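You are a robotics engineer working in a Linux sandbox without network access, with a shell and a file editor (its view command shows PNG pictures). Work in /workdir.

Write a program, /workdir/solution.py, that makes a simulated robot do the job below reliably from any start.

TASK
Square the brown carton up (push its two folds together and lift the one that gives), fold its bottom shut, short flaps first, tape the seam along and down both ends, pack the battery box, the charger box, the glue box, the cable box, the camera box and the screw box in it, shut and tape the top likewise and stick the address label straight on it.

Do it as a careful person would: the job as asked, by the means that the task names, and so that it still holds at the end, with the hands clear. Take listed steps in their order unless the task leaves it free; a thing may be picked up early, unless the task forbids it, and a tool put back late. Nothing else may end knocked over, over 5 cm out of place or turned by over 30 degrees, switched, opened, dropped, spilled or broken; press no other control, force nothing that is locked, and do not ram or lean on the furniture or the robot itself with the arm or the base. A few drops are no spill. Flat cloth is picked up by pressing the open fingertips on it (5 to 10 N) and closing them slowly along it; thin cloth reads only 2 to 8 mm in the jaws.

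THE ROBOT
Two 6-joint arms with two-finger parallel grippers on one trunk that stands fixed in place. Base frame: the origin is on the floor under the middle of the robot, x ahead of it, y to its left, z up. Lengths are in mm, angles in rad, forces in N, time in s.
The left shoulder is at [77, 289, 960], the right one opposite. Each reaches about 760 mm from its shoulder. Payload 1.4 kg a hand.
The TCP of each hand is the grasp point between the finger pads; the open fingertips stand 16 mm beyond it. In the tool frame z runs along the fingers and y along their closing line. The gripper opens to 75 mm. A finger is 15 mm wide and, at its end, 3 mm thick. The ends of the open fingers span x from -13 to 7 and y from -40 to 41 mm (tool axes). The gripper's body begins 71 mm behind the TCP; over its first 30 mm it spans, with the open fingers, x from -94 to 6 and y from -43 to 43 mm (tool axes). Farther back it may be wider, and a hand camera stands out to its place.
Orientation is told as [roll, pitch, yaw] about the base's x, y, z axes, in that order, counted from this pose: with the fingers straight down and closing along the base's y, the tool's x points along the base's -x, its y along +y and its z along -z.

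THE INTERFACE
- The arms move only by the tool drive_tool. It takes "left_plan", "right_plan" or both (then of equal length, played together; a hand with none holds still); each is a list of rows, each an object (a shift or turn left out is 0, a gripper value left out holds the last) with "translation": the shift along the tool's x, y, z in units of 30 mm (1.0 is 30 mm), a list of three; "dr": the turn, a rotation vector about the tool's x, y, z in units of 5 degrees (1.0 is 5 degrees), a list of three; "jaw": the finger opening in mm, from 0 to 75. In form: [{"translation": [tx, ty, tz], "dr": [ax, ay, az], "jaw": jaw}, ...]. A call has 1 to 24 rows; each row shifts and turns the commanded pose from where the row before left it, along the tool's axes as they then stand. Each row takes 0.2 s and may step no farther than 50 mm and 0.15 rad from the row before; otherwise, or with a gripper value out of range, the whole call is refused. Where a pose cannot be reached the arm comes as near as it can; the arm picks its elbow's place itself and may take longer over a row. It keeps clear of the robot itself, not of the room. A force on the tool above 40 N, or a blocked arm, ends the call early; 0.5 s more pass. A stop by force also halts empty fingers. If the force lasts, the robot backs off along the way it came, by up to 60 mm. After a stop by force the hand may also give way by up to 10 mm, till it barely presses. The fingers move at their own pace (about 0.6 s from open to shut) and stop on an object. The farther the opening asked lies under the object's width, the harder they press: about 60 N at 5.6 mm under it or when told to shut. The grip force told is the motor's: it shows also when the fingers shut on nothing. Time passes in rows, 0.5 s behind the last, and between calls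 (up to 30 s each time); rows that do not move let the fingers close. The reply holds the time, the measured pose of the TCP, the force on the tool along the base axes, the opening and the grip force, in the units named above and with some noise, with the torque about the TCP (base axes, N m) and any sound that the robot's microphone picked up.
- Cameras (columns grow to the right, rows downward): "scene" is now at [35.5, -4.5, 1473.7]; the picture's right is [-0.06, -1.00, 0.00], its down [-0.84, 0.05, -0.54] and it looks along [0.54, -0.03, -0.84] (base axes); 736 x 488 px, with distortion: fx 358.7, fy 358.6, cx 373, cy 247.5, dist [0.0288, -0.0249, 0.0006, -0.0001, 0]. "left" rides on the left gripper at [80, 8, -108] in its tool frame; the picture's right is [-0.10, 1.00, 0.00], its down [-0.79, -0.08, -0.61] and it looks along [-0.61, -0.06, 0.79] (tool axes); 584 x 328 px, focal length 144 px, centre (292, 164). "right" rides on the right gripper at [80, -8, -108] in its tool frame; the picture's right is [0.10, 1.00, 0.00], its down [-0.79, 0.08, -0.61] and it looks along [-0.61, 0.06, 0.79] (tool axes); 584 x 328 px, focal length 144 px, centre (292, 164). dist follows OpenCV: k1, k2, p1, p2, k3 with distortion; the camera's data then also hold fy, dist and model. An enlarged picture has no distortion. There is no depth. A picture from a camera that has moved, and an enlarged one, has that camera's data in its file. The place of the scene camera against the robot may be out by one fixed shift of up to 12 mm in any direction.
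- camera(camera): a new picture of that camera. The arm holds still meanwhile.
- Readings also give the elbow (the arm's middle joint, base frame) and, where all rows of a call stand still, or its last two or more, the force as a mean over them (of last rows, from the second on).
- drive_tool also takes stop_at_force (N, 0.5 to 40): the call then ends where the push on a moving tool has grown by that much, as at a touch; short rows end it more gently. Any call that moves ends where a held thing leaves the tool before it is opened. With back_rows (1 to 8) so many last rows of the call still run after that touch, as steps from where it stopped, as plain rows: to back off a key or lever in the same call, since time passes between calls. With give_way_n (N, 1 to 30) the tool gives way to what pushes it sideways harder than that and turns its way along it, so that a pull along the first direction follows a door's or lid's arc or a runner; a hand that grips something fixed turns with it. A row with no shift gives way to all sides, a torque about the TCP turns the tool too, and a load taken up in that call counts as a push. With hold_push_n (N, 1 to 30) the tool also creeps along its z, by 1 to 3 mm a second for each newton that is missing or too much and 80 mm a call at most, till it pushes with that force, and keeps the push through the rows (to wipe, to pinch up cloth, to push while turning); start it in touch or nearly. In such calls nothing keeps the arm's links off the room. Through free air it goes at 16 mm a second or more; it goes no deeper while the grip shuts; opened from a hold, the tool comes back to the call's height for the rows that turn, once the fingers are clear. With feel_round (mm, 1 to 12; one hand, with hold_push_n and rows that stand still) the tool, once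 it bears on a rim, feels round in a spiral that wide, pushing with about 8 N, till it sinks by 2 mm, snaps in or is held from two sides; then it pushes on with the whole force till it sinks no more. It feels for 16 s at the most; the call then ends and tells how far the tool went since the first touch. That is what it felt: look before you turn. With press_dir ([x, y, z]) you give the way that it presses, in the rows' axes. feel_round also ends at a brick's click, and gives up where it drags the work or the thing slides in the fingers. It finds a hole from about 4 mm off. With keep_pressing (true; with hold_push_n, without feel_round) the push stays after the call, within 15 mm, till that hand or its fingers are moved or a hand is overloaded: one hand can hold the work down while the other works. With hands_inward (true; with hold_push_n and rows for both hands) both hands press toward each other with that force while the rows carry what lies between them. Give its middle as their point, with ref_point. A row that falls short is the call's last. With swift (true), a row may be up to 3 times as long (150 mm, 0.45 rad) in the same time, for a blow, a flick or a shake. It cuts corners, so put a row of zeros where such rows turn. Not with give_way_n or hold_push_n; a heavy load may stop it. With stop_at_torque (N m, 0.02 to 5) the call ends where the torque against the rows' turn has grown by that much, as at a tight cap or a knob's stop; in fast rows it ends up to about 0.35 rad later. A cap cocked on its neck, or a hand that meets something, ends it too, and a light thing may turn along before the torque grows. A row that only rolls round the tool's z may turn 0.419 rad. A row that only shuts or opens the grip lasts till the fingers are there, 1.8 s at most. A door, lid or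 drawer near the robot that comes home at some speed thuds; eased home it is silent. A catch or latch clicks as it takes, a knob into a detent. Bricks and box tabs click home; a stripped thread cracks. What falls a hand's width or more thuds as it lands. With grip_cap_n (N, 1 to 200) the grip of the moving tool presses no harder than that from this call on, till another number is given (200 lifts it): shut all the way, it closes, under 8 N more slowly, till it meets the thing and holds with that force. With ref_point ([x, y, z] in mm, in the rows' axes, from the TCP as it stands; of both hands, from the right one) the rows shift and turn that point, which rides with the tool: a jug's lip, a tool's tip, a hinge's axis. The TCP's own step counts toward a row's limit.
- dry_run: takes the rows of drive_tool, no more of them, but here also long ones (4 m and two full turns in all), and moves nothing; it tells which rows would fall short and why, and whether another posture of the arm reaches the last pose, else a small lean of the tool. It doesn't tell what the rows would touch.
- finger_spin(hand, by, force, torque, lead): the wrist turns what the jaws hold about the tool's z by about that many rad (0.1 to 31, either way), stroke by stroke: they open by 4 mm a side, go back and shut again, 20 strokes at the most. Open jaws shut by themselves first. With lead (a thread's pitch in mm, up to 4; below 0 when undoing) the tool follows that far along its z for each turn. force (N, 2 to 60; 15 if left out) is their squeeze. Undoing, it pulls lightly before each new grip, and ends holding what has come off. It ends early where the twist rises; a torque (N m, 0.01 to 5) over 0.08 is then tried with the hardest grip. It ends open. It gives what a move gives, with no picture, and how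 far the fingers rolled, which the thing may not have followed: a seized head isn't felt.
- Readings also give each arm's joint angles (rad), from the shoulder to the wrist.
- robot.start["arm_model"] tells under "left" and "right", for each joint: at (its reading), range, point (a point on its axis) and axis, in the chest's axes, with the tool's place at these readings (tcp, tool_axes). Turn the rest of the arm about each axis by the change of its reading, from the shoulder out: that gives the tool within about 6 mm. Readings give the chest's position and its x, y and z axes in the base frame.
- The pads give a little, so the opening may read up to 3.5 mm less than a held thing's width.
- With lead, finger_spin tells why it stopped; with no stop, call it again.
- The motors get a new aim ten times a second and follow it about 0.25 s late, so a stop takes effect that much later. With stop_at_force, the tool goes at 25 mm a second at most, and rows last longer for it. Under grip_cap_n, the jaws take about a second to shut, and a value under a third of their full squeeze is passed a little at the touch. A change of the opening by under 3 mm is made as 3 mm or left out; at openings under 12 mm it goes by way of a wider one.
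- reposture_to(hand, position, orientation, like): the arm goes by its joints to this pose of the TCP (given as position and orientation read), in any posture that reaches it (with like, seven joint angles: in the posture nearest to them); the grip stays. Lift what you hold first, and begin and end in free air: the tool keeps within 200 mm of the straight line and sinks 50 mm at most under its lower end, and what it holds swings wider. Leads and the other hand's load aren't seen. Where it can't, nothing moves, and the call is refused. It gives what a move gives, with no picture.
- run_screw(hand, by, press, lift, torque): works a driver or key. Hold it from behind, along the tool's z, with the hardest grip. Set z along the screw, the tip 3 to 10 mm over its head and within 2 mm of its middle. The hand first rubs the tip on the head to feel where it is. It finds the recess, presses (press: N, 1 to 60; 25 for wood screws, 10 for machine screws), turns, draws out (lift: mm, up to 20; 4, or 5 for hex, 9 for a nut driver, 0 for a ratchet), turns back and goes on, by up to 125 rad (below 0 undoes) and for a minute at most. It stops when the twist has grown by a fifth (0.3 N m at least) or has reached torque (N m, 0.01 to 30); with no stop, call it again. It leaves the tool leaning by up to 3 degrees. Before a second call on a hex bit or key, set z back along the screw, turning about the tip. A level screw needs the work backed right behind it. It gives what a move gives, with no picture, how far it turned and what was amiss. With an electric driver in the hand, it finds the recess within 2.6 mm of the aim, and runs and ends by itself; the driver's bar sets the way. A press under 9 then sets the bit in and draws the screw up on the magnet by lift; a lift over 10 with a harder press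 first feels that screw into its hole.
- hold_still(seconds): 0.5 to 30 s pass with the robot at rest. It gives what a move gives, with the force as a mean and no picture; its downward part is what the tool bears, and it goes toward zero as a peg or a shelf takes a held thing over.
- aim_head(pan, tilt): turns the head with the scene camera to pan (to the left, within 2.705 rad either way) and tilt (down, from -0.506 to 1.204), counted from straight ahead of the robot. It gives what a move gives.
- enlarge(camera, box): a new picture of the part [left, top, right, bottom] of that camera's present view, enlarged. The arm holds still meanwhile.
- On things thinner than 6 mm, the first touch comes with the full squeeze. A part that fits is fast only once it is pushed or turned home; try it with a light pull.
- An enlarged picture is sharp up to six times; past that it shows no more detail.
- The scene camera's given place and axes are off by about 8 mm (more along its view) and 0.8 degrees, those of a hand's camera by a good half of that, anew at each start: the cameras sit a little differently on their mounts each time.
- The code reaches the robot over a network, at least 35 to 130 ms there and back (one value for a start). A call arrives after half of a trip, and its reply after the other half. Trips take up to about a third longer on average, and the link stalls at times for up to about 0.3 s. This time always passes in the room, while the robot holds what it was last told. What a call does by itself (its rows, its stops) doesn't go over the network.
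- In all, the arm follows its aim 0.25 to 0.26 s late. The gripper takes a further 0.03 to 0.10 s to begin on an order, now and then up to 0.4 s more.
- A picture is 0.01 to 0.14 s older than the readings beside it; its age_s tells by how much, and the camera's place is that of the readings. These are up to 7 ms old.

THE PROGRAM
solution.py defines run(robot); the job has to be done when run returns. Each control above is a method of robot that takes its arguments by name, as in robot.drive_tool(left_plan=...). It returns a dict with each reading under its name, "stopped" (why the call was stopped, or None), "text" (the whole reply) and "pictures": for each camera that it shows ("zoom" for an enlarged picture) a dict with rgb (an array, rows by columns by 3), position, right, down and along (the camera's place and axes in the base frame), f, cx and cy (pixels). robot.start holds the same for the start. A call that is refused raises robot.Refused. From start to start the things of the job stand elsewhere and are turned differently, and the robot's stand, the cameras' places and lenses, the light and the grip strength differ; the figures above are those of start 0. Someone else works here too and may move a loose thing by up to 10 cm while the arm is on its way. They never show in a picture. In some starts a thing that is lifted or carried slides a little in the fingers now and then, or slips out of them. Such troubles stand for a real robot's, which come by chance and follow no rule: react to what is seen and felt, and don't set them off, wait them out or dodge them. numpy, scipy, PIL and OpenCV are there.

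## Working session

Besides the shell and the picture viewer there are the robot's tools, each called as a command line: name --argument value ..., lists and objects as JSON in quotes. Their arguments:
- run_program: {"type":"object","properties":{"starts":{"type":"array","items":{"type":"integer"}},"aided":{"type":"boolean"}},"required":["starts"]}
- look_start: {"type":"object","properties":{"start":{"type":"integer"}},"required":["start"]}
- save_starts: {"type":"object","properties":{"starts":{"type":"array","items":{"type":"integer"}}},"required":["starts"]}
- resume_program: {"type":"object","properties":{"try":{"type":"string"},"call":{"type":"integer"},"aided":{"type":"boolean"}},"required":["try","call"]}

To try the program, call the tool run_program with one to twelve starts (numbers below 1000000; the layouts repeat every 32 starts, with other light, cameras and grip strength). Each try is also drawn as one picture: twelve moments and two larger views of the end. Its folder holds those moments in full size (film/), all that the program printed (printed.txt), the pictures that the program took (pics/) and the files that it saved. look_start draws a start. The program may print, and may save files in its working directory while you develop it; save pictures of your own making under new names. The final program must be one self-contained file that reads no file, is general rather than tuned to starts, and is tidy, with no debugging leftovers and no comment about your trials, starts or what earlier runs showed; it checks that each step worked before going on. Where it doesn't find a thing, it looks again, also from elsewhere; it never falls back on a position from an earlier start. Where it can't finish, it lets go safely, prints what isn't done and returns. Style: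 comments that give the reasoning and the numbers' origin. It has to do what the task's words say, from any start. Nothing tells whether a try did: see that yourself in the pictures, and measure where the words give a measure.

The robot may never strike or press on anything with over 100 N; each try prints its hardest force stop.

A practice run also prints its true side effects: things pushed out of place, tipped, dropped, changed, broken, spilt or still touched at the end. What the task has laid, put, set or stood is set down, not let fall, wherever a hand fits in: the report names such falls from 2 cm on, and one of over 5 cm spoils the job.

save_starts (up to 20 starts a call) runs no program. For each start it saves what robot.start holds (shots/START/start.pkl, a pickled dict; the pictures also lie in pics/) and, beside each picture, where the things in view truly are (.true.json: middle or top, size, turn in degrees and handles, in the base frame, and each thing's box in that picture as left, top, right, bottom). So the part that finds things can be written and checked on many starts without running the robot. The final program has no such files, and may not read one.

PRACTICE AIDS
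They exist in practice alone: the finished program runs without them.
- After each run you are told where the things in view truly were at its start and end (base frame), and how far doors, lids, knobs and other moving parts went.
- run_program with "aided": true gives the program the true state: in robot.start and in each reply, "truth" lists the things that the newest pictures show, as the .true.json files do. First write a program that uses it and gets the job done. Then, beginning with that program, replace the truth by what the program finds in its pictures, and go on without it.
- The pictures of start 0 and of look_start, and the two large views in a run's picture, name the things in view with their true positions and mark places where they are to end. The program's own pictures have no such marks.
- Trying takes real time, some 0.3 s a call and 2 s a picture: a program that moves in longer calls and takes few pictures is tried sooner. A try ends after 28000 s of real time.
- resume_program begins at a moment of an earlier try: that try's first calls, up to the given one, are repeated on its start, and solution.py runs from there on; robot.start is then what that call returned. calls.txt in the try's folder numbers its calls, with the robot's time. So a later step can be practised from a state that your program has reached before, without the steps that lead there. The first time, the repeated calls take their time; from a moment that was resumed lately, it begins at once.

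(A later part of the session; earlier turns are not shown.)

View /workdir/tmp/t.png

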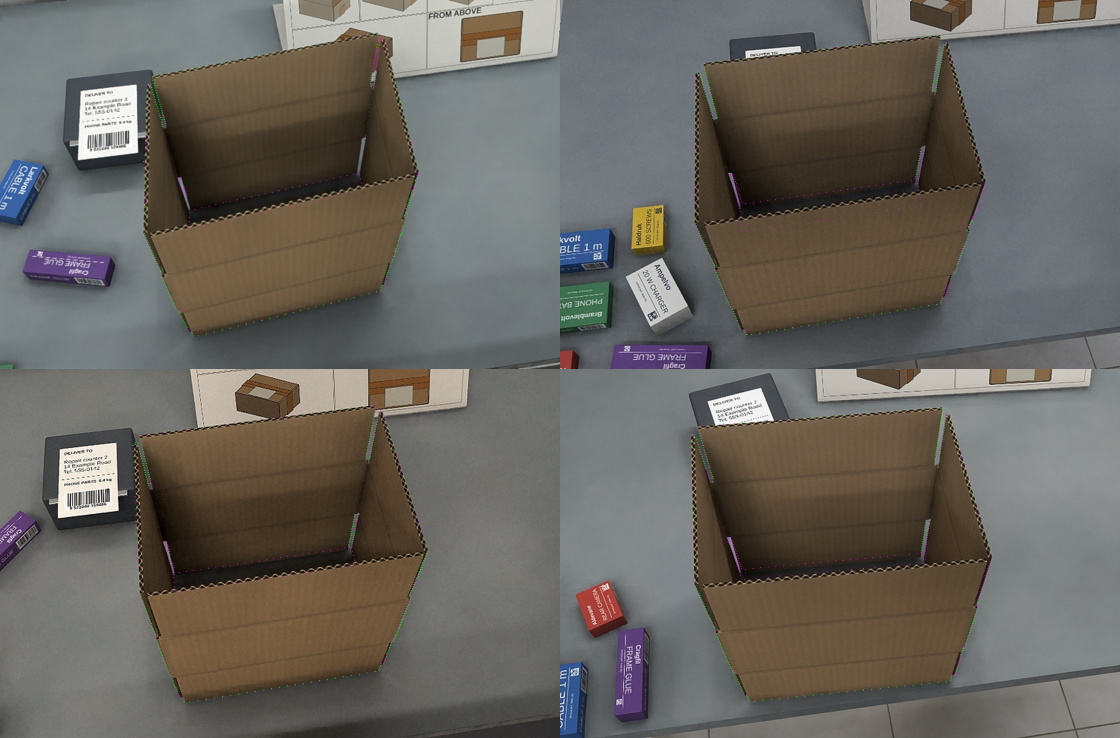

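```bash
cd /workdir && for s in 15:cable 28:charger 30:cable; do n=${s%:*}; echo == $s; grep -m1 -B13 'EXC take' runs/099_start$n/log.txt | cut -c1-125 | grep -v '> '; done; grep -A400 -m1 'EXC take' runs/099_start15/log.txt | grep 'FIT cable\|EXC take' | cut -c1-120 | head -8
```

```text
== 15:cable
[133  219]    m16 l:[620 112 804] lag[2 0 0] P[0 0 0] w71 
[134  219]    FIT cable 0.99 [134] [624.5 111.6  74.7] | true [618.0, 113.0, 752.0] -106.0 tilt 0 @134
[135  220]    m2 l:[622 111 779] lag[ 2  0 -2] P[0 0 0] w71 
[136  221]    m1 l:[619 115 770] lag[ 5 -3  7] P[0 0 0] w71 
[137  222]    m1 l:[623 111 775] lag[1 0 2] P[0 0 0] w71 
[138  223]    m1 l:[626 112 780] lag[-2  0 -3] P[0 0 0] w71 
[139  224]    m4 l:[624 111 754] lag[ 1  1 -5] P[0 0 0] w71 
[140  225]    m1 l:[623 111 753] lag[ 1  0 -4] P[0 0 0] w71 
[141  228]    m1 l:[640 107 762] lag[-16   5 -13] P[0 0 0] w0 
[142  229]    m1 l:[640 106 762] lag[-15   6 -13] P[0 0 0] w0 
[143  230]    m1 l:[633 108 755] lag[-9  3 -6] P[0 0 0] w71 
[144  231]    m4 l:[626 112 809] lag[-2  0 -5] P[0 0 0] w71 
[144  231]    EXC take Failed('the fingers did not close on the cable')
== 28:charger
[ 59  116]    m21 l:[641  -1 813] lag[2 2 1] P[0 0 0] w75 
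[ 60  116]    FIT charger 1.00 [60] [643.6   1.1  53.6] | true [634.0, 0.0, 757.0] -127.0 tilt 0 @60
[ 61  118]    m2 l:[640   0 783] lag[3 1 4] P[0 0 0] w75 
[ 62  118]    m1 l:[645  -2 788] lag[-1  3 -1] P[0 0 0] w75 
[ 63  119]    m1 l:[643   3 787] lag[ 1 -2  0] P[0 0 0] w75 
[ 64  120]    m1 l:[642   2 785] lag[ 2 -1  2] P[0 0 0] w75 
[ 65  122]    m4 l:[646   0 774] lag[ -3   2 -15] P[0 0 0] w75 
[ 66  122]    m1 l:[646   1 775] lag[ -3   1 -16] P[0 0 0] w75 
[ 67  125]    m1 l:[652   3 774] lag[ -8  -2 -15] P[0 0 0] w0 
[ 68  126]    m1 l:[652   3 774] lag[ -8  -2 -15] P[0 0 0] w0 
[ 69  128]    m1 l:[658  -8 785] lag[-15   9 -26] P[0 0 0] w74 
[ 70  129]    m4 l:[643   2 811] lag[ 0 -1  3] P[0 0 0] w75 
[ 70  129]    EXC take Failed('the fingers did not close on the charger')
== 30:cable
[ 75  133]    FIT battery 1.00 [75] [334.7 410.9 -89.6] | true [336.0, 416.0, 749.0] 90.0 tilt 0 @75
[ 76  138]    m19 l:[556 -37 802] lag[1 4 2] P[0 0 0] w61 
[ 77  138]    FIT cable 1.00 [77] [560.1 -32.3 -86.4] | true [560.0, -31.0, 752.0] 93.0 tilt 0 @77
[ 78  139]    m2 l:[558 -33 775] lag[2 1 2] P[0 0 0] w61 
[ 79  140]    m1 l:[558 -32 775] lag[2 0 2] P[0 0 0] w61 
[ 80  140]    m1 l:[559 -32 777] lag[1 0 0] P[0 0 0] w61 
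[ 81  142]    m4 l:[560 -33 752] lag[ 1  0 -3] P[0 0 0] w61 
[ 82  144]    m1 l:[565 -34 755] lag[-5  2 -6] P[0 0 0] w0 
[ 83  145]    m1 l:[565 -35 755] lag[-5  2 -6] P[0 0 0] w0 
[ 84  146]    m1 l:[563 -33 751] lag[-3  1 -2] P[0 0 0] w61 
[ 85  148]    m4 l:[563 -32 803] lag[-2  0  1] P[0 0 0] w61 
[ 85  148]    EXC take Failed('the fingers did not close on the cable')
[144  231]    EXC take Failed('the fingers did not close on the cable')
[150  244]    FIT cable 0.16 [150] [634.3 110.1  80.7] | true [658.0, 107.0, 752.0] -93.0 tilt 0 @150
[150  244]    FIT cable 0.25 [150] [634.8 109.3  85.7] | true [658.0, 107.0, 752.0] -93.0 tilt 0 @150
[150  244]    FIT cable 0.20 [150] [644.5 111.6  71. ] | true [658.0, 107.0, 752.0] -93.0 tilt 0 @150
[150  244]    FIT cable 0.29 [150] [635.2 108.   88.4] | true [658.0, 107.0, 752.0] -93.0 tilt 0 @150
[150  244]    FIT cable 0.18 [150] [646.2 103.4  55.6] | true [658.0, 107.0, 752.0] -93.0 tilt 0 @150
[155  252]    FIT cable 1.00 [155] [661.8 106.3 -93.6] | true [658.0, 107.0, 752.0] -93.0 tilt 0 @155
[158  261]    FIT cable 0.94 [158] [663.5 105.2 -93.4] | true [658.0, 107.0, 752.0] -93.0 tilt 0 @158
```

```bash
cd /workdir && grep -m1 PLAN runs/099_start31/log.txt | cut -c1-170; grep -m1 -B17 'EXC carry' runs/099_start31/log.txt | cut -c1-200
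```

```text
[ 42   81] PLAN [370. -35.   0.] [ 440. -105.   44.] [370. -35.   0.] [ 485. -160.   -8.] table [ 234. -898.  854.  431.] board [ 661.5 -205.     1.2]
[201  364] FIT carton 0.78 [201] [ 486.1 -135.7   -4.    87.7   11.1   -7.2    0.5    5.     0.7   -1.1    0.4    0.     0. ] | true inside [453.0, -149.0, 829.0] -94.0 rb=-0 
[201  364] ===== turn its bottom up
[202  364] FIT carton 0.78 [202] [ 486.3 -135.8   -4.    87.7   11.7   -7.6    0.4    4.7    0.7   -1.1    0.4    0.     0. ] | true inside [453.0, -149.0, 829.0] -94.0 rb=-0 
[204  368] FIT carton 0.86 [204] [ 483.9 -136.4   -4.    87.9   12.5   -7.7    0.5    7.2    1.4   -2.1    0.2    0.     0. ] | true inside [453.0, -149.0, 829.0] -94.0 rb=-0 
[204  368] FIT carton 0.87 [204] [ 485.2 -136.1   -3.8   87.8   12.    -7.1    0.7    5.6    1.8   -1.2    0.3    0.     0. ] | true inside [453.0, -149.0, 829.0] -94.0 rb=-0 
[205  368] FIT carton 0.78 [205] [ 485.2 -135.6   -4.    87.7   13.3   -7.5    0.5    6.1    0.6   -1.7    0.4    0.     0. ] | true inside [453.0, -149.0, 829.0] -94.0 rb=-0 
[205  368] > carry
[206  374]  m24 l:[515  59 861] lag[-19 -32 -32] P[0 0 0] w0 
[207  375]  m2 l:[492  28 825] lag[ 4 -1  3] P[0 0 0] w0 
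[208  380]  m18 r:[ 473 -296  828] lag[ 1 -2  0] P[0 0 0] w0 
[210  380]  FIT carton 0.61 [209, 210] [ 485.4 -150.1   -2.4   91.8   13.3   -7.5    0.5    6.1    0.6   -1.7    0.4    0.     0. ] | true inside [453.0, -149.0, 829.0] -94.0 lb=0 lw=93 lt=0 rw=93 rb=
[211  381]  m2 l:[488 -11 827] lag[3 1 1] P[0 0 0] w0 r:[ 480 -289  829] lag[ 0 -1  0] P[0 0 0] w0 
[212  382]  m1 l:[493 -10 830] lag[-2  0 -2] P[0 0 0] w0 
[213  383]  m1 l:[488 -10 823] lag[3 0 5] P[0 0 0] w0 
[214  384]  m3 l:[492 -23 827] lag[-2 -2  1] P[0 0 0] w0 r:[ 480 -274  828] lag[ 1 -1  1] P[0 0 0] w0 
[215  386]  m4 l:[490 -29 829] lag[ 0  2 -1] P[  0 -10   0] w0 r:[ 478 -271  828] lag[ 2 -2  0] P[ 0 10  0] w0 
[218  389]  m2 l:[490 -21 833] lag[0 0 0] P[0 0 0] w0 r:[ 482 -275  848] lag[0 0 0] P[0 0 0] w0 
[218  389]  EXC carry Failed('a move was cut short (stopped in row 2 (left hand): the arm was blocked (hand on something outside); the commanded pose is now the measured one)')
```

```bash
cd /workdir && python3 -W ignore tmp/rf.py 099_start31:201 099_start31:210 | cut -c1-160; sed -n '1,/===== turn its/p' runs/099_start31/log.txt | grep '> put\|> slide\|> square\|\] carton\|\] [a-z]* \[' | cut -c1-110; sed -n '1,/===== turn its/p' runs/099_start31/log.txt | grep 'FIT carton' | tail -9 | cut -c1-150;  grep -m1 -B3 'EXC carry' runs/099_start31/log.txt | cut -c1-200 | head -1;  grep '^\[21[5-7] ' runs/099_start31/log.txt | cut -c1-200
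```

```text
099_start31:201 ['carton'] 0.78 was 0.78 [array([ 486.1, -135.7,   -4. ,   87.7,   11.1,   -7.2,    0.5,    5. ,    0.7,   -1.1,    0.4,    0. ,    0. ])]
099_start31:210 ['carton'] 0.61 was 0.61 [array([ 485.4, -150.1,   -2.4,   91.8,   13.3,   -7.5,    0.5,    6.1,    0.6,   -1.7,    0.4,    0. ,    0. ])]
[ 42   81] PLAN [370. -35.   0.] [ 440. -105.   44.] [370. -35.   0.] [ 485. -160.   -8.] table [ 234. -898.  
[ 42   81] carton [ 406.5 -157.4    5.8] inside [372.0, -164.0, 828.0] -84.0 bb=0 
[ 42   81] gun [ 481.9 -570.1   20.6] [492.0, -573.0, 769.0] 20.0 tilt 0 @42
[ 42   81] label [605.2 102.    0.2] [615.0, 100.0, 815.0] -90.0 tilt 0 @42
[ 42   81] battery [318.6 130.3 -31. ] [328.0, 129.0, 749.0] -31.0 tilt 0 @42
[ 42   81] charger [660.1 228.7  43.6] [671.0, 226.0, 757.0] -136.0 tilt 0 @42
[ 42   81] glue [359.  301.5 -84.5] [369.0, 299.0, 753.0] -85.0 tilt 0 @42
[ 42   81] cable [414.    6.    3.3] [423.0, 5.0, 752.0] 3.0 tilt 0 @42
[ 42   81] camera [544.7 222.4  -3. ] [554.0, 219.0, 751.0] 177.0 tilt 0 @42
[ 42   81] screw [453.9 129.   55.5] [463.0, 127.0, 750.0] -125.0 tilt 0 @42
[ 51  100]   > put left [269. 371. -90.]
[ 69  124]   > put left [374. 401.   0.]
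[ 87  148]   > put right [ 444. -638.   20.]
[106  174]   > put left [284. 266. 180.]
[123  199]   > put left [419. 311. -90.]
[137  220]   > put left [464. 386. -90.]
[148  243] > slide_flat [ 485. -160.   -8.]
[162  277] > square_once
[162  277] FIT carton 1.00 [162] [ 475.1 -165.4   -8.3    2.     0.     0.     0.     0.     0.     0.     0.     0.     0. ] | true inside [441.0, -1
[165  286]   FIT carton 0.97 [165] [ 476.1 -166.9   -8.4    2.     0.     0.     0.     0.     0.     0.     0.     0.     0. ] | true inside [441.0, 
[185  315]  FIT carton 0.99 [185] [ 483.  -156.7   -5.4   36.6    0.     0.     0.     0.     0.     0.     0.     0.     0. ] | true inside [448.0, -
[198  362] FIT carton 0.78 [198] [ 486.6 -135.8   -4.    87.8    9.8    0.     0.3    4.3    0.6   -0.8    0.3    0.     0. ] | true inside [453.0, -1
[198  362] FIT carton 0.20 [198] [ 490.1 -134.9   -3.9   56.5    7.     0.    -0.7   -0.9   -2.3   -2.7    0.     0.     0. ] | true inside [453.0, -1
[198  362] FIT carton 0.33 [198] [ 483.1 -131.5   -2.1    2.7    0.6    2.5   -2.7    7.    -0.     0.     0.     0.9    0. ] | true inside [453.0, -1
[200  364] FIT carton 0.87 [200] [ 486.5 -137.1   -3.9   88.1    8.7   -5.4    0.5    3.7    1.5   -0.4    0.3    0.     0. ] | true inside [453.0, -1
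[200  364] FIT carton 0.86 [200] [ 488.2 -136.2   -3.6   87.7    8.8   -4.4    0.8    1.5    2.1    0.7   -0.2    0.     0. ] | true inside [453.0, -1
[201  364] FIT carton 0.78 [201] [ 486.1 -135.7   -4.    87.7   11.1   -7.2    0.5    5.     0.7   -1.1    0.4    0.     0. ] | true inside [453.0, -1
[214  384]  m3 l:[492 -23 827] lag[-2 -2  1] P[0 0 0] w0 r:[ 480 -274  828] lag[ 1 -1  1] P[0 0 0] w0 
[215  386]  m4 l:[490 -29 829] lag[ 0  2 -1] P[  0 -10   0] w0 r:[ 478 -271  828] lag[ 2 -2  0] P[ 0 10  0] w0 
```

View /workdir/tmp/t.png

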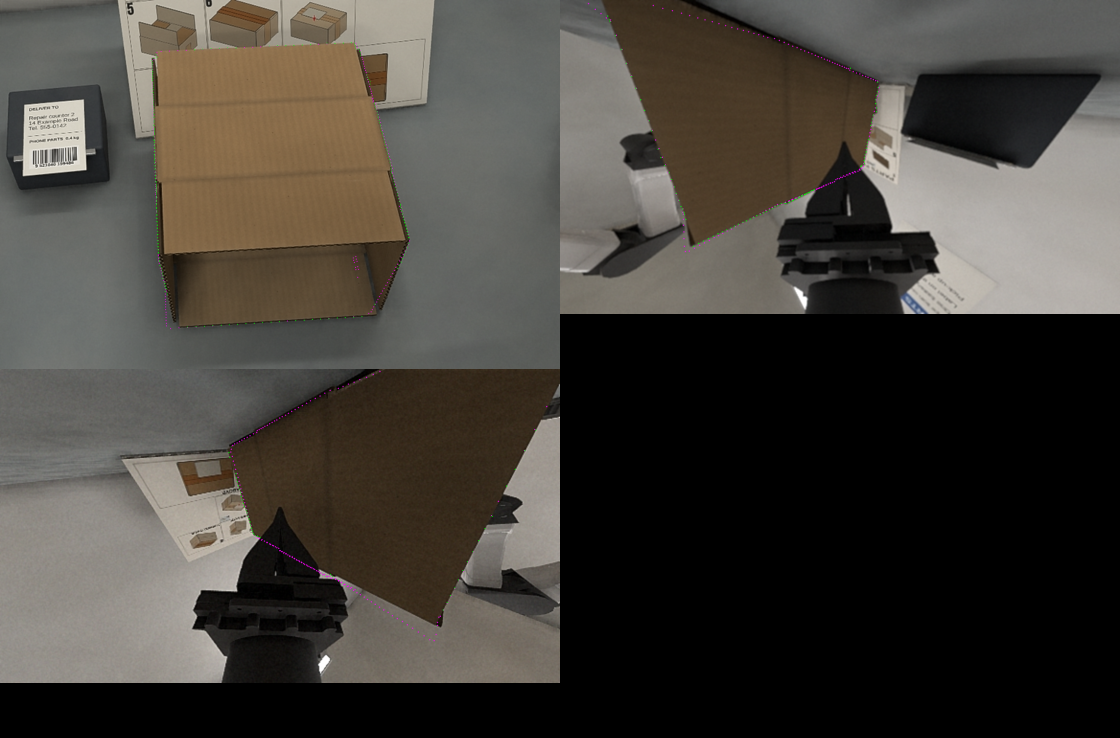

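```bash
cd /workdir && wc -l src/*.py && cat src/job.py
```

```text
   223 src/bot.py
   151 src/core.py
   110 src/dbg.py
   119 src/dev.py
    85 src/find.py
   741 src/job.py
   210 src/plan.py
   195 src/poses.py
    97 src/room.py
   256 src/scene.py
   212 src/see.py
   106 src/things.py
  2505 total


# ---------------------------------------------------------------- the job

class Job:
    def __init__(self, robot):
        self.robot, self.arms = robot, Arms(robot)
        self.scene = Scene(robot, self.arms)
        self.world, self.plan = self.scene.world, None
        self.held, self.packed, self.gun_home, self.tape_laid = {}, set(), None, False

    @property
    def carton(self):
        return self.world["carton"]

    @property
    def tipped(self):
        return round(self.carton[TIPPED])

    def supposing(self, entries, values):
        """The carton's state with these entries changed."""
        state = self.carton.copy()
        state[entries] = values
        return state

    def expect(self, entries, values):
        """Note what a move should have done to the carton, so that the next look seeks it there."""
        self.world["carton"] = self.supposing(entries, values)

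    def flaps(self, short):
        """The entries of the state for the short or the long flaps that are uppermost."""
        return np.array([0, 2]) + (4 if self.tipped == 1 else 8) + (0 if short else 1)

    def check_carton(self, *others):
        """Look at the carton with the arms out of the way; one that holds the gun is aside already."""
        self.scene.rest(*(hand for hand in HANDS if hand == "left" or hand not in self.held))
        if not others and self.tipped in TOP and np.any(self.carton[self.flaps(short=False)] != 90):
            others = [self.supposing(self.flaps(short=False), angles) for angles in itertools.product((53, 25, 0), repeat=2)]
        self.scene.see_carton(*others)

    def confirm_carton(self):
        """Someone may have moved it while the hands were on their way."""
        before = self.carton
        if not self.scene.locate("carton", [self.scene.look_closer("carton")], (8, 8, 3), play=15) or distance(before, self.carton) > 12:
            raise Failed("the carton is not where it was")
        self.world["carton"] = before

    # ---- taking and putting

    def holds(self, hand):
        """Whether the hand still has its load; a lost one is forgotten."""
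        if hand in self.held and self.held[hand][0] != "label" and self.arms.width(hand) < 10:
            print(f"the {self.held[hand][0]} has slipped out")
            self.forget(hand)
        return hand in self.held

    def forget(self, hand):
        arm = self.arms.arm[hand]
        arm.load, arm.point, arm.carried = (0.0, np.zeros(3)), TIP, EMPTY
        self.held.pop(hand, None)

    def note_grip(self, hand, name, grasp):
        arm, held = self.arms.arm[hand], inverse(grasp)
        self.held[hand] = name, grasp
        self.scene.on_table.discard(name)
        arm.carried = balls_of(name, held)
        if name == "gun":
            arm.load = GUN_WEIGHT, held[0] + held[1] @ GUN_BALANCE

    def best_grasp(self, name, grasps):
        blocks = self.scene.blocks(name)
        return best_of(grasps, lambda grasp: self.plan.grasp_room(name, self.world[name], grasp, blocks))

    def take(self, name, grasp):
        """Pick a thing up. False if it has been moved, so that the grasp must be chosen anew."""
        arms, scene, hand = self.arms, self.scene, hand_for(name)
        planned, width = compose(frame_of(name, self.world[name]), grasp), width_in(name, grasp)
        jaw = best_of((width + 24, width + 14), lambda jaw: 2 * scene.room(hand, planned, scene.blocks(name), jaw=jaw))[0]
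        scene.go(hand, shifted(planned, 55 * Z), jaw=min(jaw, 75))
        if not scene.locate_under(hand, name):
            scene.rest(hand)
            scene.find(name)
            return False
        pose = compose(frame_of(name, self.world[name]), grasp)
        if np.any(np.array(apart(pose, planned)) > (12, 8)):
            return False
        arms.line(hand, shifted(pose, 28 * Z), step=15)
        arms.settle(hand, tries=3)
        arms.line(hand, pose, step=8)
        arms.settle(hand, within=3, tries=1)
        # The fingers centre the thing between them; any other miss stays in the grasp.
        miss = pose[1].T @ (arms.pose(hand)[0] - pose[0]) * (1, 0, 1)
        arms.grip(hand, 0, grip_cap_n=200 if name == "gun" else 40)
        if not 10 < arms.grip(hand, 0) < width + 8:
            arms.grip(hand, min(jaw, 75))
            arms.shift(hand, 55 * Z, step=15)
            self.plan.missed.append(pose)
            raise Failed(f"the fingers did not close on the {name}")
        self.note_grip(hand, name, squared(shifted(grasp, grasp[1] @ miss)))
        arms.shift(hand, 55 * Z, step=12)
        return self.holds(hand)

    def set_down(self, hand, pose, opening):
        """From just above to 2 mm lower than the pose, so that the load stands before the fingers open."""
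        self.arms.line(hand, shifted(pose, -2 * Z), step=4)
        if not self.holds(hand):
            raise Failed("the load was lost on the way")
        self.forget(hand)
        self.arms.grip(hand, min(self.arms.width(hand) + opening, 75), grip_cap_n=200)

    def put(self, hand, place):
        name, grasp = self.held[hand]
        pose = compose(frame_of(name, place), grasp)
        self.scene.go(hand, shifted(pose, 55 * Z))
        self.arms.line(hand, shifted(pose, 14 * Z), step=12)
        self.arms.settle(hand, within=2.5, tries=2)
        self.set_down(hand, pose, 16)
        self.world[name] = np.array(place[:3])
        self.scene.on_table.add(name)
        self.arms.shift(hand, 55 * Z, step=15)
        self.scene.locate_under(hand, name)

    def refind(self, name):
        """Seek a thing that is neither in a hand nor known to be on the table."""
        if name not in self.scene.on_table and not self.holds(hand_for(name)):
            self.scene.rest()
            self.scene.find(name)

    def park(self, name):
        """Move a box or the gun out of the way of the work, if possible to where it can be taken upright."""
        hand = hand_for(name)
        for _ in range(6):
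            self.refind(name)
            if self.holds(hand):
                return self.put(hand, self.plan.parking(*self.held[hand])[0])
            # It does no harm if the hand brushes the flat carton.
            grasps, blocks = grasps_for(name), self.scene.blocks(name, *["carton"] * int(self.carton[WALLS] < 10))
            marks = [min(self.plan.grasp_room(name, self.world[name], grasp, blocks), 0.6 if abs(skew_of(grasp)) < 10 else 0.3) for grasp in grasps]
            likely = [grasps[k] for k in np.argsort(np.negative(marks), kind="stable")[:4] if marks[k] > max(max(marks) - 0.25, -0.6)]
            if not likely:
                raise Failed(f"the {name} lies out of reach")
            self.take(name, best_of(likely, lambda grasp: 0.4 + self.plan.parking(name, squared(grasp))[1])[0])
        raise Failed(f"the {name} could not be picked up")

    def fetch(self, name):
        """Take a box or the gun with the upright grasp that its use needs."""
        for _ in range(5):
            self.refind(name)
            if self.holds(hand_for(name)):
                return
            grasp, mark = self.best_grasp(name, grasps_for(name, upright=True))
            if mark < 0.1:
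                self.park(name)
            else:
                self.take(name, grasp)
        raise Failed(f"the {name} could not be picked up")

    # ---- getting ready

    def look_round(self):
        self.arms.start_afresh()
        self.scene.survey()
        self.plan, self.gun_home = Plan(self.scene), self.world["gun"].copy()

    def make_room(self):
        """Things in the way go first, the leftmost before the others; then the boxes that cannot be taken upright."""
        for name, _ in list(self.held.values()):
            self.park(name)
        for limit, names in ((0, ("gun", *BOXES)), (0.6, BOXES)):
            for name in sorted(names, key=lambda name: -self.world[name][1]):
                self.refind(name)
                if self.plan.out_of_the_way(name, self.world[name]) < limit:
                    self.park(name)

    def see_flat(self):
        self.scene.rest()
        if not self.scene.locate("carton", [self.scene.look_closer("carton")], play=40):
            self.scene.find("carton")
            self.scene.turn_right_way_round(self.scene.look_closer("carton"))

    def slide_flat(self, end):
        """Two fingertips press on the flat carton, 4 N each, and take it along."""
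        arms, start = self.arms, self.carton[:3]
        across, blocks = turn(Z, -(start[2] + wrap(end[2] - start[2]) / 2)) @ Y, self.scene.blocks("carton")

        def poses(hand, option):
            spot = vec(0, -HALF_WIDE, TABLE + 2 * CARD) + SIDE[hand] * option[0] * across
            way = [local(flat_between(start, end, t), *spot) for t in np.linspace(0, 1, 5)]
            facing = heading(way[2] - vec(60, 300 * SIDE[hand], 0))
            return [tip_at(point, leaning(facing, option[1], 0, 60 * SIDE[hand])) for point in way]

        def rating(hand, option):
            return min(self.scene.room(hand, pose, blocks, (0, 0, -4)) for pose in poses(hand, option)[::2])

        spreads = (150, 110) if abs(across[1]) > 0.8 else (110,)
        ways = both(lambda hand: poses(hand, best_of(itertools.product(spreads, (15, 30, 45, 0, 55)), functools.partial(rating, hand))[0]))
        for hand in HANDS:
            self.scene.go(hand, shifted(ways[hand][0], 35 * Z), jaw=0)
        arms.together(lambda hand: shifted(ways[hand][0], 12 * Z), step=12)
        arms.together(lambda hand: ways[hand][0], lambda hand: -4 * Z, step=4)
        slip = both(lambda hand: (arms.spot(hand) - arms.spot(hand, ways[hand][0])) * (1, 1, 0))
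        arms.follow(both(lambda hand: [shifted(pose, slip[hand]) for pose in ways[hand][1:]]), step=8)
        for _ in range(2):
            # Friction holds the soft arms back: they go on by what they lack.
            lack = both(lambda hand: (arms.spot(hand, ways[hand][-1]) + slip[hand] - arms.spot(hand)) * (1, 1, 0))
            arms.together(lambda hand: shifted(arms.goal(hand), 0.8 * lack[hand]), step=6)
        arms.together(lambda hand: shifted(arms.goal(hand), -arms.lag(hand) * (1, 1, 0)))
        arms.together(lambda hand: shifted(arms.goal(hand), 35 * Z), lambda hand: 0 * Z, step=9)
        self.expect(slice(3), end)

    def lay_ready(self):
        """Drag the flat carton to the squaring place, 30 degrees at most at a time."""
        self.see_flat()
        stops = self.plan.drag_route(self.carton[:3]) if distance(self.carton, self.plan.squaring) > 12 else []
        for stop in stops:
            for _ in range(8):
                if distance(self.carton, stop) < (12 if stop is stops[-1] else 25):
                    break
                self.slide_flat(flat_between(self.carton, stop, 30 / max(30, abs(wrap(stop[2] - self.carton[2])))))
                self.see_flat()
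            else:
                raise Failed("the flat carton does not follow the fingers")

    # ---- squaring up

    def hold_ledge(self):
        """The lower layer's flap juts 4 mm beyond the upper one's, with a gap between them: the left fingertip feels
        for the table, goes into that gap and holds the lower layer down."""
        arms, scene = self.arms, self.scene
        arms.arm["left"].point = TIP_CORNER
        scene.go("left", ledge_pose(self.carton, -150, TABLE + 30), jaw=0, but=["carton"] if self.carton[WALLS] < 10 else ())
        if not scene.locate("carton", [scene.look("left")], (4, 4, 1), play=10):
            self.confirm_carton()
        place = self.carton[:3]
        arms.line("left", ledge_pose(place, -150, TABLE + 10), step=10)
        arms.settle("left")
        arms.line("left", ledge_pose(place, -150, TABLE - 5), step=2)
        table = arms.spot("left")[2]
        for ahead in (-146, -129):
            arms.line("left", ledge_pose(place, ahead, table + 6), step=4)
            arms.settle("left", within=1, tries=3)
        # Right in against the card before it presses, or it slips off the ledge; the carton yields by 4 mm.
        arms.line("left", ledge_pose(place, -125, table + 1), step=2)
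        arms.line("left", arms.goal("left"), push=turn(Z, place[2]) @ LEDGE_PUSH, rows=4)
        self.expect(slice(2), local(place, 4, 0, 0)[:2])

    def raise_wall(self, place, angles, table, force=1.5):
        push = turn(Z, place[2]) @ vec(0, sin(angles[-1] + 30), cos(angles[-1])) * force
        self.arms.follow({"right": [lifting_pose(place, angle, table) for angle in angles]}, push={"right": push}, step=6)

    def square_once(self):
        arms, scene, table = self.arms, self.scene, TABLE + 2.5
        self.hold_ledge()
        place, walls, K = self.carton[:3], self.carton[WALLS], turn(Z, self.carton[2])
        if walls < 25:
            beside = shifted(lifting_pose(place, 0), -K @ Y * 17)
            scene.go("right", shifted(beside, 30 * Z), jaw=0, but=["carton"])
            arms.line("right", shifted(beside, 10 * Z), step=10)
            arms.settle("right", within=2, tries=2)
            arms.line("right", shifted(beside, -3 * Z), push=-3 * Z, step=4)
            table = arms.spot("right")[2]
            # Slowly, or the fingertip sticks on the table and then jumps at the card.
            arms.line("right", tip_at(local(place, -35, -286, table), beside[1]), push=K @ vec(0, 4, -3), step=1.5)
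            self.raise_wall(place, (3, 6, 10), table, 3)
            self.raise_wall(place, (15, 20, 30, 40), table)
            self.expect(WALLS, 38)
            if not scene.locate("carton", [scene.look_closer("carton")], (8, 8, 3, 10)) or self.carton[WALLS] < 20:
                self.raise_wall(place, (30, 20, 10, 3), table, 0)
                self.expect(WALLS, 2)
                raise Failed("the right fold did not give")
            walls = 40
        else:
            walls = max(walls - 25, 20)
            scene.go("right", shifted(lifting_pose(place, walls), -K @ Y * 40), jaw=0, but=["carton"])
        # The creases spring back by a third, and less the longer they are held: so the walls go as far as they can.
        self.raise_wall(place, np.linspace(walls, 90, 6), table)
        self.raise_wall(place, (105, 120, 135, 148), table)
        arms.hold(8)
        self.raise_wall(place, (135, 120, 105, 90, 75, 60), table, 0)
        arms.shift("right", K @ vec(0, -50, 20))
        arms.line("left", arms.goal("left"), push=0 * Z, rows=3)
        arms.shift("left", K @ vec(-20, 0, 35), step=10)
        self.expect(WALLS, 88)

    def square_up(self):
        for _ in range(4):
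            if self.carton[WALLS] < 25:
                self.expect(WALLS, 2)
                self.lay_ready()
            self.square_once()
            self.arms.arm["left"].point = TIP
            self.check_carton(self.supposing(WALLS, 55), self.supposing(WALLS, 5))
< truncated lines 307-449 >
...tipping if self.tipped == 1 else self.plan.packing)
        if self.carton[self.flaps(short=False)].max() < 25:
            self.fold_short_flaps()
        self.crease_long_flaps()

    # ---- tape

    def see_gun_in_hand(self):
        if not self.holds("right"):
            raise Failed("the tape gun was lost")
        views = [self.scene.look("right"), self.scene.look_closer("slip")]
        if not self.scene.locate("slip", views, (3, 1, 3, 2, 6, 3), play=15):
            raise Failed("the tape gun does not sit in the hand as it should")
        held = gun_in_hand(self.world["slip"])
        self.note_grip("right", "gun", inverse(held))
        self.arms.arm["right"].point = held[0] + held[1] @ ROLLER
        return held

    def shut_long_flaps(self, place, top):
        """The open left fingers come down astride the seam and close in as the flaps go down."""
        arms = self.arms
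        arms.arm["left"].point = TIP_CORNER
        self.scene.go("left", straddle_pose(place, top, 75), jaw=75)
        self.confirm_carton()
        arms.settle("left", within=2, tries=2)
        arms.line("left", straddle_pose(place, top, 44), step=10, jaw=68)
        if self.carton[self.flaps(short=False)].min() < 80:
            for above, jaw, force in ((32, 58, 5), (18, 48, 9)):
                arms.line("left", straddle_pose(place, top, above), push=-force * Z, step=6, jaw=jaw, rows=2)
        arms.bear("left", straddle_pose(place, top, 0), HOLD_PUSH, step=6, jaw=42)
        if arms.spot("left")[2] > top + 13:
            raise Failed("the long flaps do not go down")
        self.expect(self.flaps(short=False), 89)

    def lay_tape(self):
        """Up the far right end wall, along the seam and down the other end, never leaving the card: tape holds only
        where the roller has pressed it, and is cut some 80 mm beyond the last such place. The soft hold lets the
        carton slide a little, so both edges are found by feel."""
        arms, scene, place, top = self.arms, self.scene, self.carton[:3], TOP[self.tipped]
        K, held, aside = turn(Z, place[2]), inverse(self.held["right"][1]), 0.0

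        def roll(along, height, pitch, push=(0, 0), step=7):
            nonlocal aside
            arms.line("right", taping_pose(place, held, along, height, pitch, aside), push=K @ vec(0, *push), step=step, swing=4)
            if not self.holds("right"):
                raise Failed("the tape gun was lost")
            off, along, height = K.T @ (arms.spot("right") - vec(*place[:2], 0))
            aside = np.clip(aside - 0.5 * off, -14, 14)
            return along, height

        scene.go("right", taping_pose(place, held, -190, top - 20, 25))
        self.shut_long_flaps(place, top)
        roll(-160, top - 55, 25, step=15)
        held = self.see_gun_in_hand()
        roll(-150, top - 55, 25)
        arms.settle("right", within=3)
        wall, _ = roll(-135, top - 55, 25, (5.5, 0), step=4)
        wall, _ = roll(min(wall, -130), top - 21, 25, (5.5, 0))
        # The arm yields 8 mm a newton, and the roller would shoot that far past the edge: so it eases off first.
        for up in range(-10, 24, 5):
            along, _ = roll(wall, top + up, 25, (2, 0))
            if along > wall + 10:
                break
        _, height = roll(max(along, wall + 18), top + 10, 25, (0, -6))
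        for along in (60, 105):
            _, height = roll(wall + along, height, 20, (1, -6))
        # The tape now holds the flaps; the left hand makes way and holds the carton by the far flap.
        arms.shift("left", 40 * Z, push=0 * Z, step=10)
        arms.arm["left"].point = TIP
        scene.go("left", pin_pose(place, top, 30), jaw=0, but=["carton"])
        arms.bear("left", pin_pose(place, top, -4), HOLD_PUSH, step=6)
        for along, pitch in ((140, 10), (175, 0), (205, -25), (235, -50)):
            _, height = roll(wall + along, height, pitch, (1, -6))
        for beyond in range(245, 285, 4):
            along, lower = roll(wall + beyond, height, -55, (1, -4))
            if lower < height - 8:
                break
        along, _ = roll(along, lower - 5, -58, (-5.5, -1))
        along, _ = roll(along, top - 30, -58, (-5.5, -1))
        for down in (1, 3, 4):
            along, height = roll(along, top - 55, -58, (-5.5, -down))
            if height < top - 48:
                break
        roll(along + 25, top - 55, -45)
        roll(along + 42, top - 58, -25)
        roll(along + 42, top + 55, -25, step=12)
        arms.shift("left", vec(0, 30, 40), push=0 * Z, step=12)

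    def lay_gun_down(self):
        """Where it was taken, unless the hand can hardly get there any more with the hold that it now has."""
        if self.holds("right"):
            place, grasp = self.world["gun"], self.held["right"][1]
            if self.plan.grasp_room("gun", place, grasp, self.scene.blocks("gun")) < 0:
                place = self.plan.parking("gun", grasp)[0]
            self.put("right", place)

    def tape(self):
        self.check_carton()
        if self.carton[self.flaps(short=False)].min() < 35:
            self.lay_gun_down()
            self.fold_flaps()
        if not self.tape_laid:
            if distance(self.carton, self.plan.taping) > 14:
                self.lay_gun_down()
                self.move_to(self.plan.taping)
            if not self.holds("right"):
                self.world["slip"] = np.zeros(6)
                self.fetch("gun")
                self.check_carton()
            self.lay_tape()
            self.tape_laid = True
        self.scene.rest("left")
        self.lay_gun_down()
        self.check_carton()
        taped, self.tape_laid = self.scene.sees_tape(TOP[self.tipped]), False
        if not taped:
            raise Failed("the tape does not run along the seam and down both ends")
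        self.expect(self.flaps(short=False), 90)

    # ---- packing

    def over_carton(self):
        """The left hand's pose above the open top."""
        return best_of((entry_pose(self.carton, lean) for lean in (12, 18, 24, 30)), lambda pose: self.scene.room("left", pose, []))[0]

    def pack(self, name):
        arms, scene = self.arms, self.scene
        if name in self.packed:
            return
        self.check_carton()
        if name not in scene.on_table and not self.holds("left"):
            # It has slipped out of the fingers, maybe over the carton.
            scene.go("left", self.over_carton())
            if scene.sees_inside(name):
                return self.packed.add(name)
        if self.holds("left") and distance(self.carton, self.plan.packing) > 14:
            self.park(name)
        self.move_to(self.plan.packing)
        self.fetch(name)
        entry, inside = self.over_carton(), packing_pose(self.carton, name, self.held["left"][1])
        scene.go("left", entry)
        if not self.holds("left"):
            raise Failed("the load was lost on the way")
        self.confirm_carton()
        arms.settle("left", within=3, tries=2)
        arms.line("left", blend(entry, inside, 0.8), step=15)
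        self.packed.add(name)
        arms.line("left", shifted(inside, 10 * Z), step=10)
        self.set_down("left", inside, 13)
        arms.line("left", blend(inside, entry, 0.2), step=8)
        arms.line("left", entry, step=20)
        if not scene.sees_inside(name):
            scene.rest()
            if scene.seek(name):
                self.packed.remove(name)
                raise Failed("the box lies on the table")

    # ---- label

    def take_label(self):
        arms, scene, plan = self.arms, self.scene, self.plan
        self.check_carton()
        self.world["label"] = np.r_[scene.feeder, LABEL_HEIGHT]
        if not scene.locate("label", [scene.look_closer("label")], (8, 8, 3)):
            scene.find("label")
        scene.feeder = self.world["label"][:3]
        if plan.labelling_needs(self.carton[:3])[1] < 0.5:
            self.move_to(plan.choose(places_near(self.carton, range(325, 461, 15), range(-20, -261, -20), range(0, 61, 15)), plan.labelling_needs))
        grasp = plan.label_grasp(self.carton)[0]

        def pose(along, up):
            return label_pose(self.world["label"], along, self.world["label"][3] + up, *grasp)

        def on_feeder():
            return scene.locate("label", [scene.look("left")], (5, 5, 2, 5), play=12)

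        scene.go("left", pose(-95, 30), jaw=24)
        if not on_feeder():
            raise Failed("the label is not where it was")
        arms.line("left", pose(-75, 0), step=12)
        arms.settle("left")
        arms.line("left", pose(LABEL_GRIP, 0), step=6)
        arms.settle("left", tries=2)
        # The label will slant as the fingers do: they rise first, so that they do not dig it into the feeder.
        rise = LABEL_STIFF * cos(grasp[2])
        arms.line("left", pose(LABEL_GRIP, rise), step=3)
        arms.grip("left", 0)
        arms.follow({"left": [pose(LABEL_GRIP - back, rise + up) for back, up in ((10, 8), (30, 25), (60, 60), (100, 140))]}, step=7)
        if on_feeder():
            raise Failed("the label has stayed on its feeder")
        self.held["left"] = "label", grasp[:2]
        # It hangs down at about 47 degrees.
        hanging = np.array([(21, 0, -22, 38), (50, 0, -51, 38)])
        arms.arm["left"].carried = carried_along(hanging, inverse(label_pose(np.zeros(3), 0, 0, *grasp[:2])))

    def stick_label(self):
        arms, scene = self.arms, self.scene
        if not self.holds("left"):
            self.take_label()
        top, spot, grasp = TOP[3], label_spot(self.carton), self.held["left"][1]
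        scene.go("left", label_pose(spot, -11, top + 110, *grasp))
        arms.line("left", label_pose(spot, -11, top + 88, *grasp))
        arms.settle("left")
        # Its far end touches first, and the hand swings down about that.
        arms.follow({"left": [label_pose(spot, along, top + up, *grasp) for along, up in ((-11, 70), (-21, 55), (-31, 35), (-39, 18), (-42, 10))]}, step=6)
        arms.arm["left"].carried = EMPTY

        def dab(along, across, then=lambda: None):
            arms.line("right", dab_pose(spot, along, across, 12), step=15)
            arms.line("right", dab_pose(spot, along, across), push=-4 * Z, step=4)
            then()
            arms.line("right", dab_pose(spot, along, across, 12), push=0 * Z, step=6)

        def let_go():
            arms.grip("left", 14)
            arms.line("left", label_pose(spot, -85, top + 11, *grasp), step=5)
            self.forget("left")

        scene.go("right", dab_pose(spot, 42, 0, 40), jaw=0)
        dab(42, 0, let_go)
        arms.line("left", label_pose(spot, -130, top + 50, *grasp))
        scene.rest("left")
        for along, across in ((0, 0), (-42, 22), (-42, -22), (42, -22), (42, 22)):
            dab(along, across)
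        arms.shift("right", 40 * Z)
        self.check_carton()
        self.world["label"] = np.r_[spot, top]
        if not scene.locate("label", [scene.look_closer("carton")]):
            raise Failed("the label is not on the carton")

    def return_gun(self):
        for _ in range(4):
            self.refind("gun")
            if self.holds("right"):
                self.put("right", self.gun_home)
            # Well within the 50 mm and 30 degrees that are allowed.
            if np.linalg.norm((self.world["gun"] - self.gun_home)[:2]) < 25 and abs(wrap(self.world["gun"][2] - self.gun_home[2])) < 15:
                return
            blocks = self.scene.blocks("gun")
            grasp, mark = best_of(grasps_for("gun"), lambda grasp: min(self.plan.grasp_room("gun", self.world["gun"], grasp, blocks),
                                                                      self.plan.grasp_room("gun", self.gun_home, squared(grasp), blocks)))
            if mark < -0.3:
                self.park("gun")
            else:
                self.take("gun", grasp)
        raise Failed("the tape gun could not be put back")

    # ---- the whole

    def free_hands(self):
        """Whatever is still held is laid down."""
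        if self.holds("left") and self.held["left"][0] in BOXES:
            self.park(self.held["left"][0])
        self.scene.rest()

    def steps(self):
        def closing(end):
            return [(f"fold the {end} flaps", self.fold_flaps), (f"tape the {end}", self.tape)]

        return [("look round", self.look_round), ("make room", self.make_room), ("square the carton up", self.square_up),
                ("turn its bottom up", lambda: self.tip_till(1)), *closing("bottom"), ("stand it upright", lambda: self.tip_till(3)),
                *((f"pack the {name} box", functools.partial(self.pack, name)) for name in BOXES),
                *closing("top"), ("stick the label on", self.stick_label)]

    def back_off(self):
        """Stop pushing, then draw the hands back along their fingers and up; out of the carton straight up."""
        arms = self.arms
        arms.together(arms.pose, lambda hand: 0 * Z, rows=3)
        for hand in HANDS:
            if not self.holds(hand):
                self.forget(hand)
            p, R = arms.goal(hand)
            if hand == "left" and self.tipped == 3 and p[2] < TOP[3] + 60 and gap(np.array([(*p, 0)]), [self.scene.block_of("carton")]) < -15 \
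                    and self.carton[self.flaps(short=True)].max() < 45:
                arms.line(hand, self.over_carton(), step=12)
                continue
            options = [(p - back * R[:, 2] + up * Z, R) for back, up in ((35, 35), (0, 45), (40, 0), (0, 0))]
            if self.held.get(hand, "-")[0] == "gun" and abs(R[2, 2]) < 0.5:
                # The roller comes off an end wall first.
                outward = turn(Z, self.carton[2]) @ Y
                outward *= np.sign(outward @ (arms.spot(hand) - local(self.carton, 0, 0, 0)))
                options = [(p + out * outward + up * Z, R) for out, up in ((25, 70), (0, 70), (0, 0))]
            arms.line(hand, best_of(options, lambda pose: 1 + self.scene.room(hand, pose, []))[0], step=12)

    def attempt(self, name, step):
        """Each step begins by looking, so after a mishap it can simply be begun again."""
        for _ in range(6):
            try:
                step()
                return True
            except (Failed, self.robot.Refused) as trouble:
                print(f"{name}: {trouble}")
            try:
                self.back_off()
            except (Failed, self.robot.Refused) as trouble:
                print(f"backing off: {trouble}")
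        return False


def run(robot):
    job = Job(robot)
    steps = job.steps()
    while steps and job.attempt(*steps[0]):
        del steps[0]
    tidying = [("put the tape gun back", job.return_gun)] * (job.gun_home is not None) + [("clear the hands", job.free_hands)]
    steps += [step for step in tidying if not job.attempt(*step)]
    print("Not done: " + "; ".join(name for name, _ in steps) if steps else "The parcel is packed, taped and labelled.")
```

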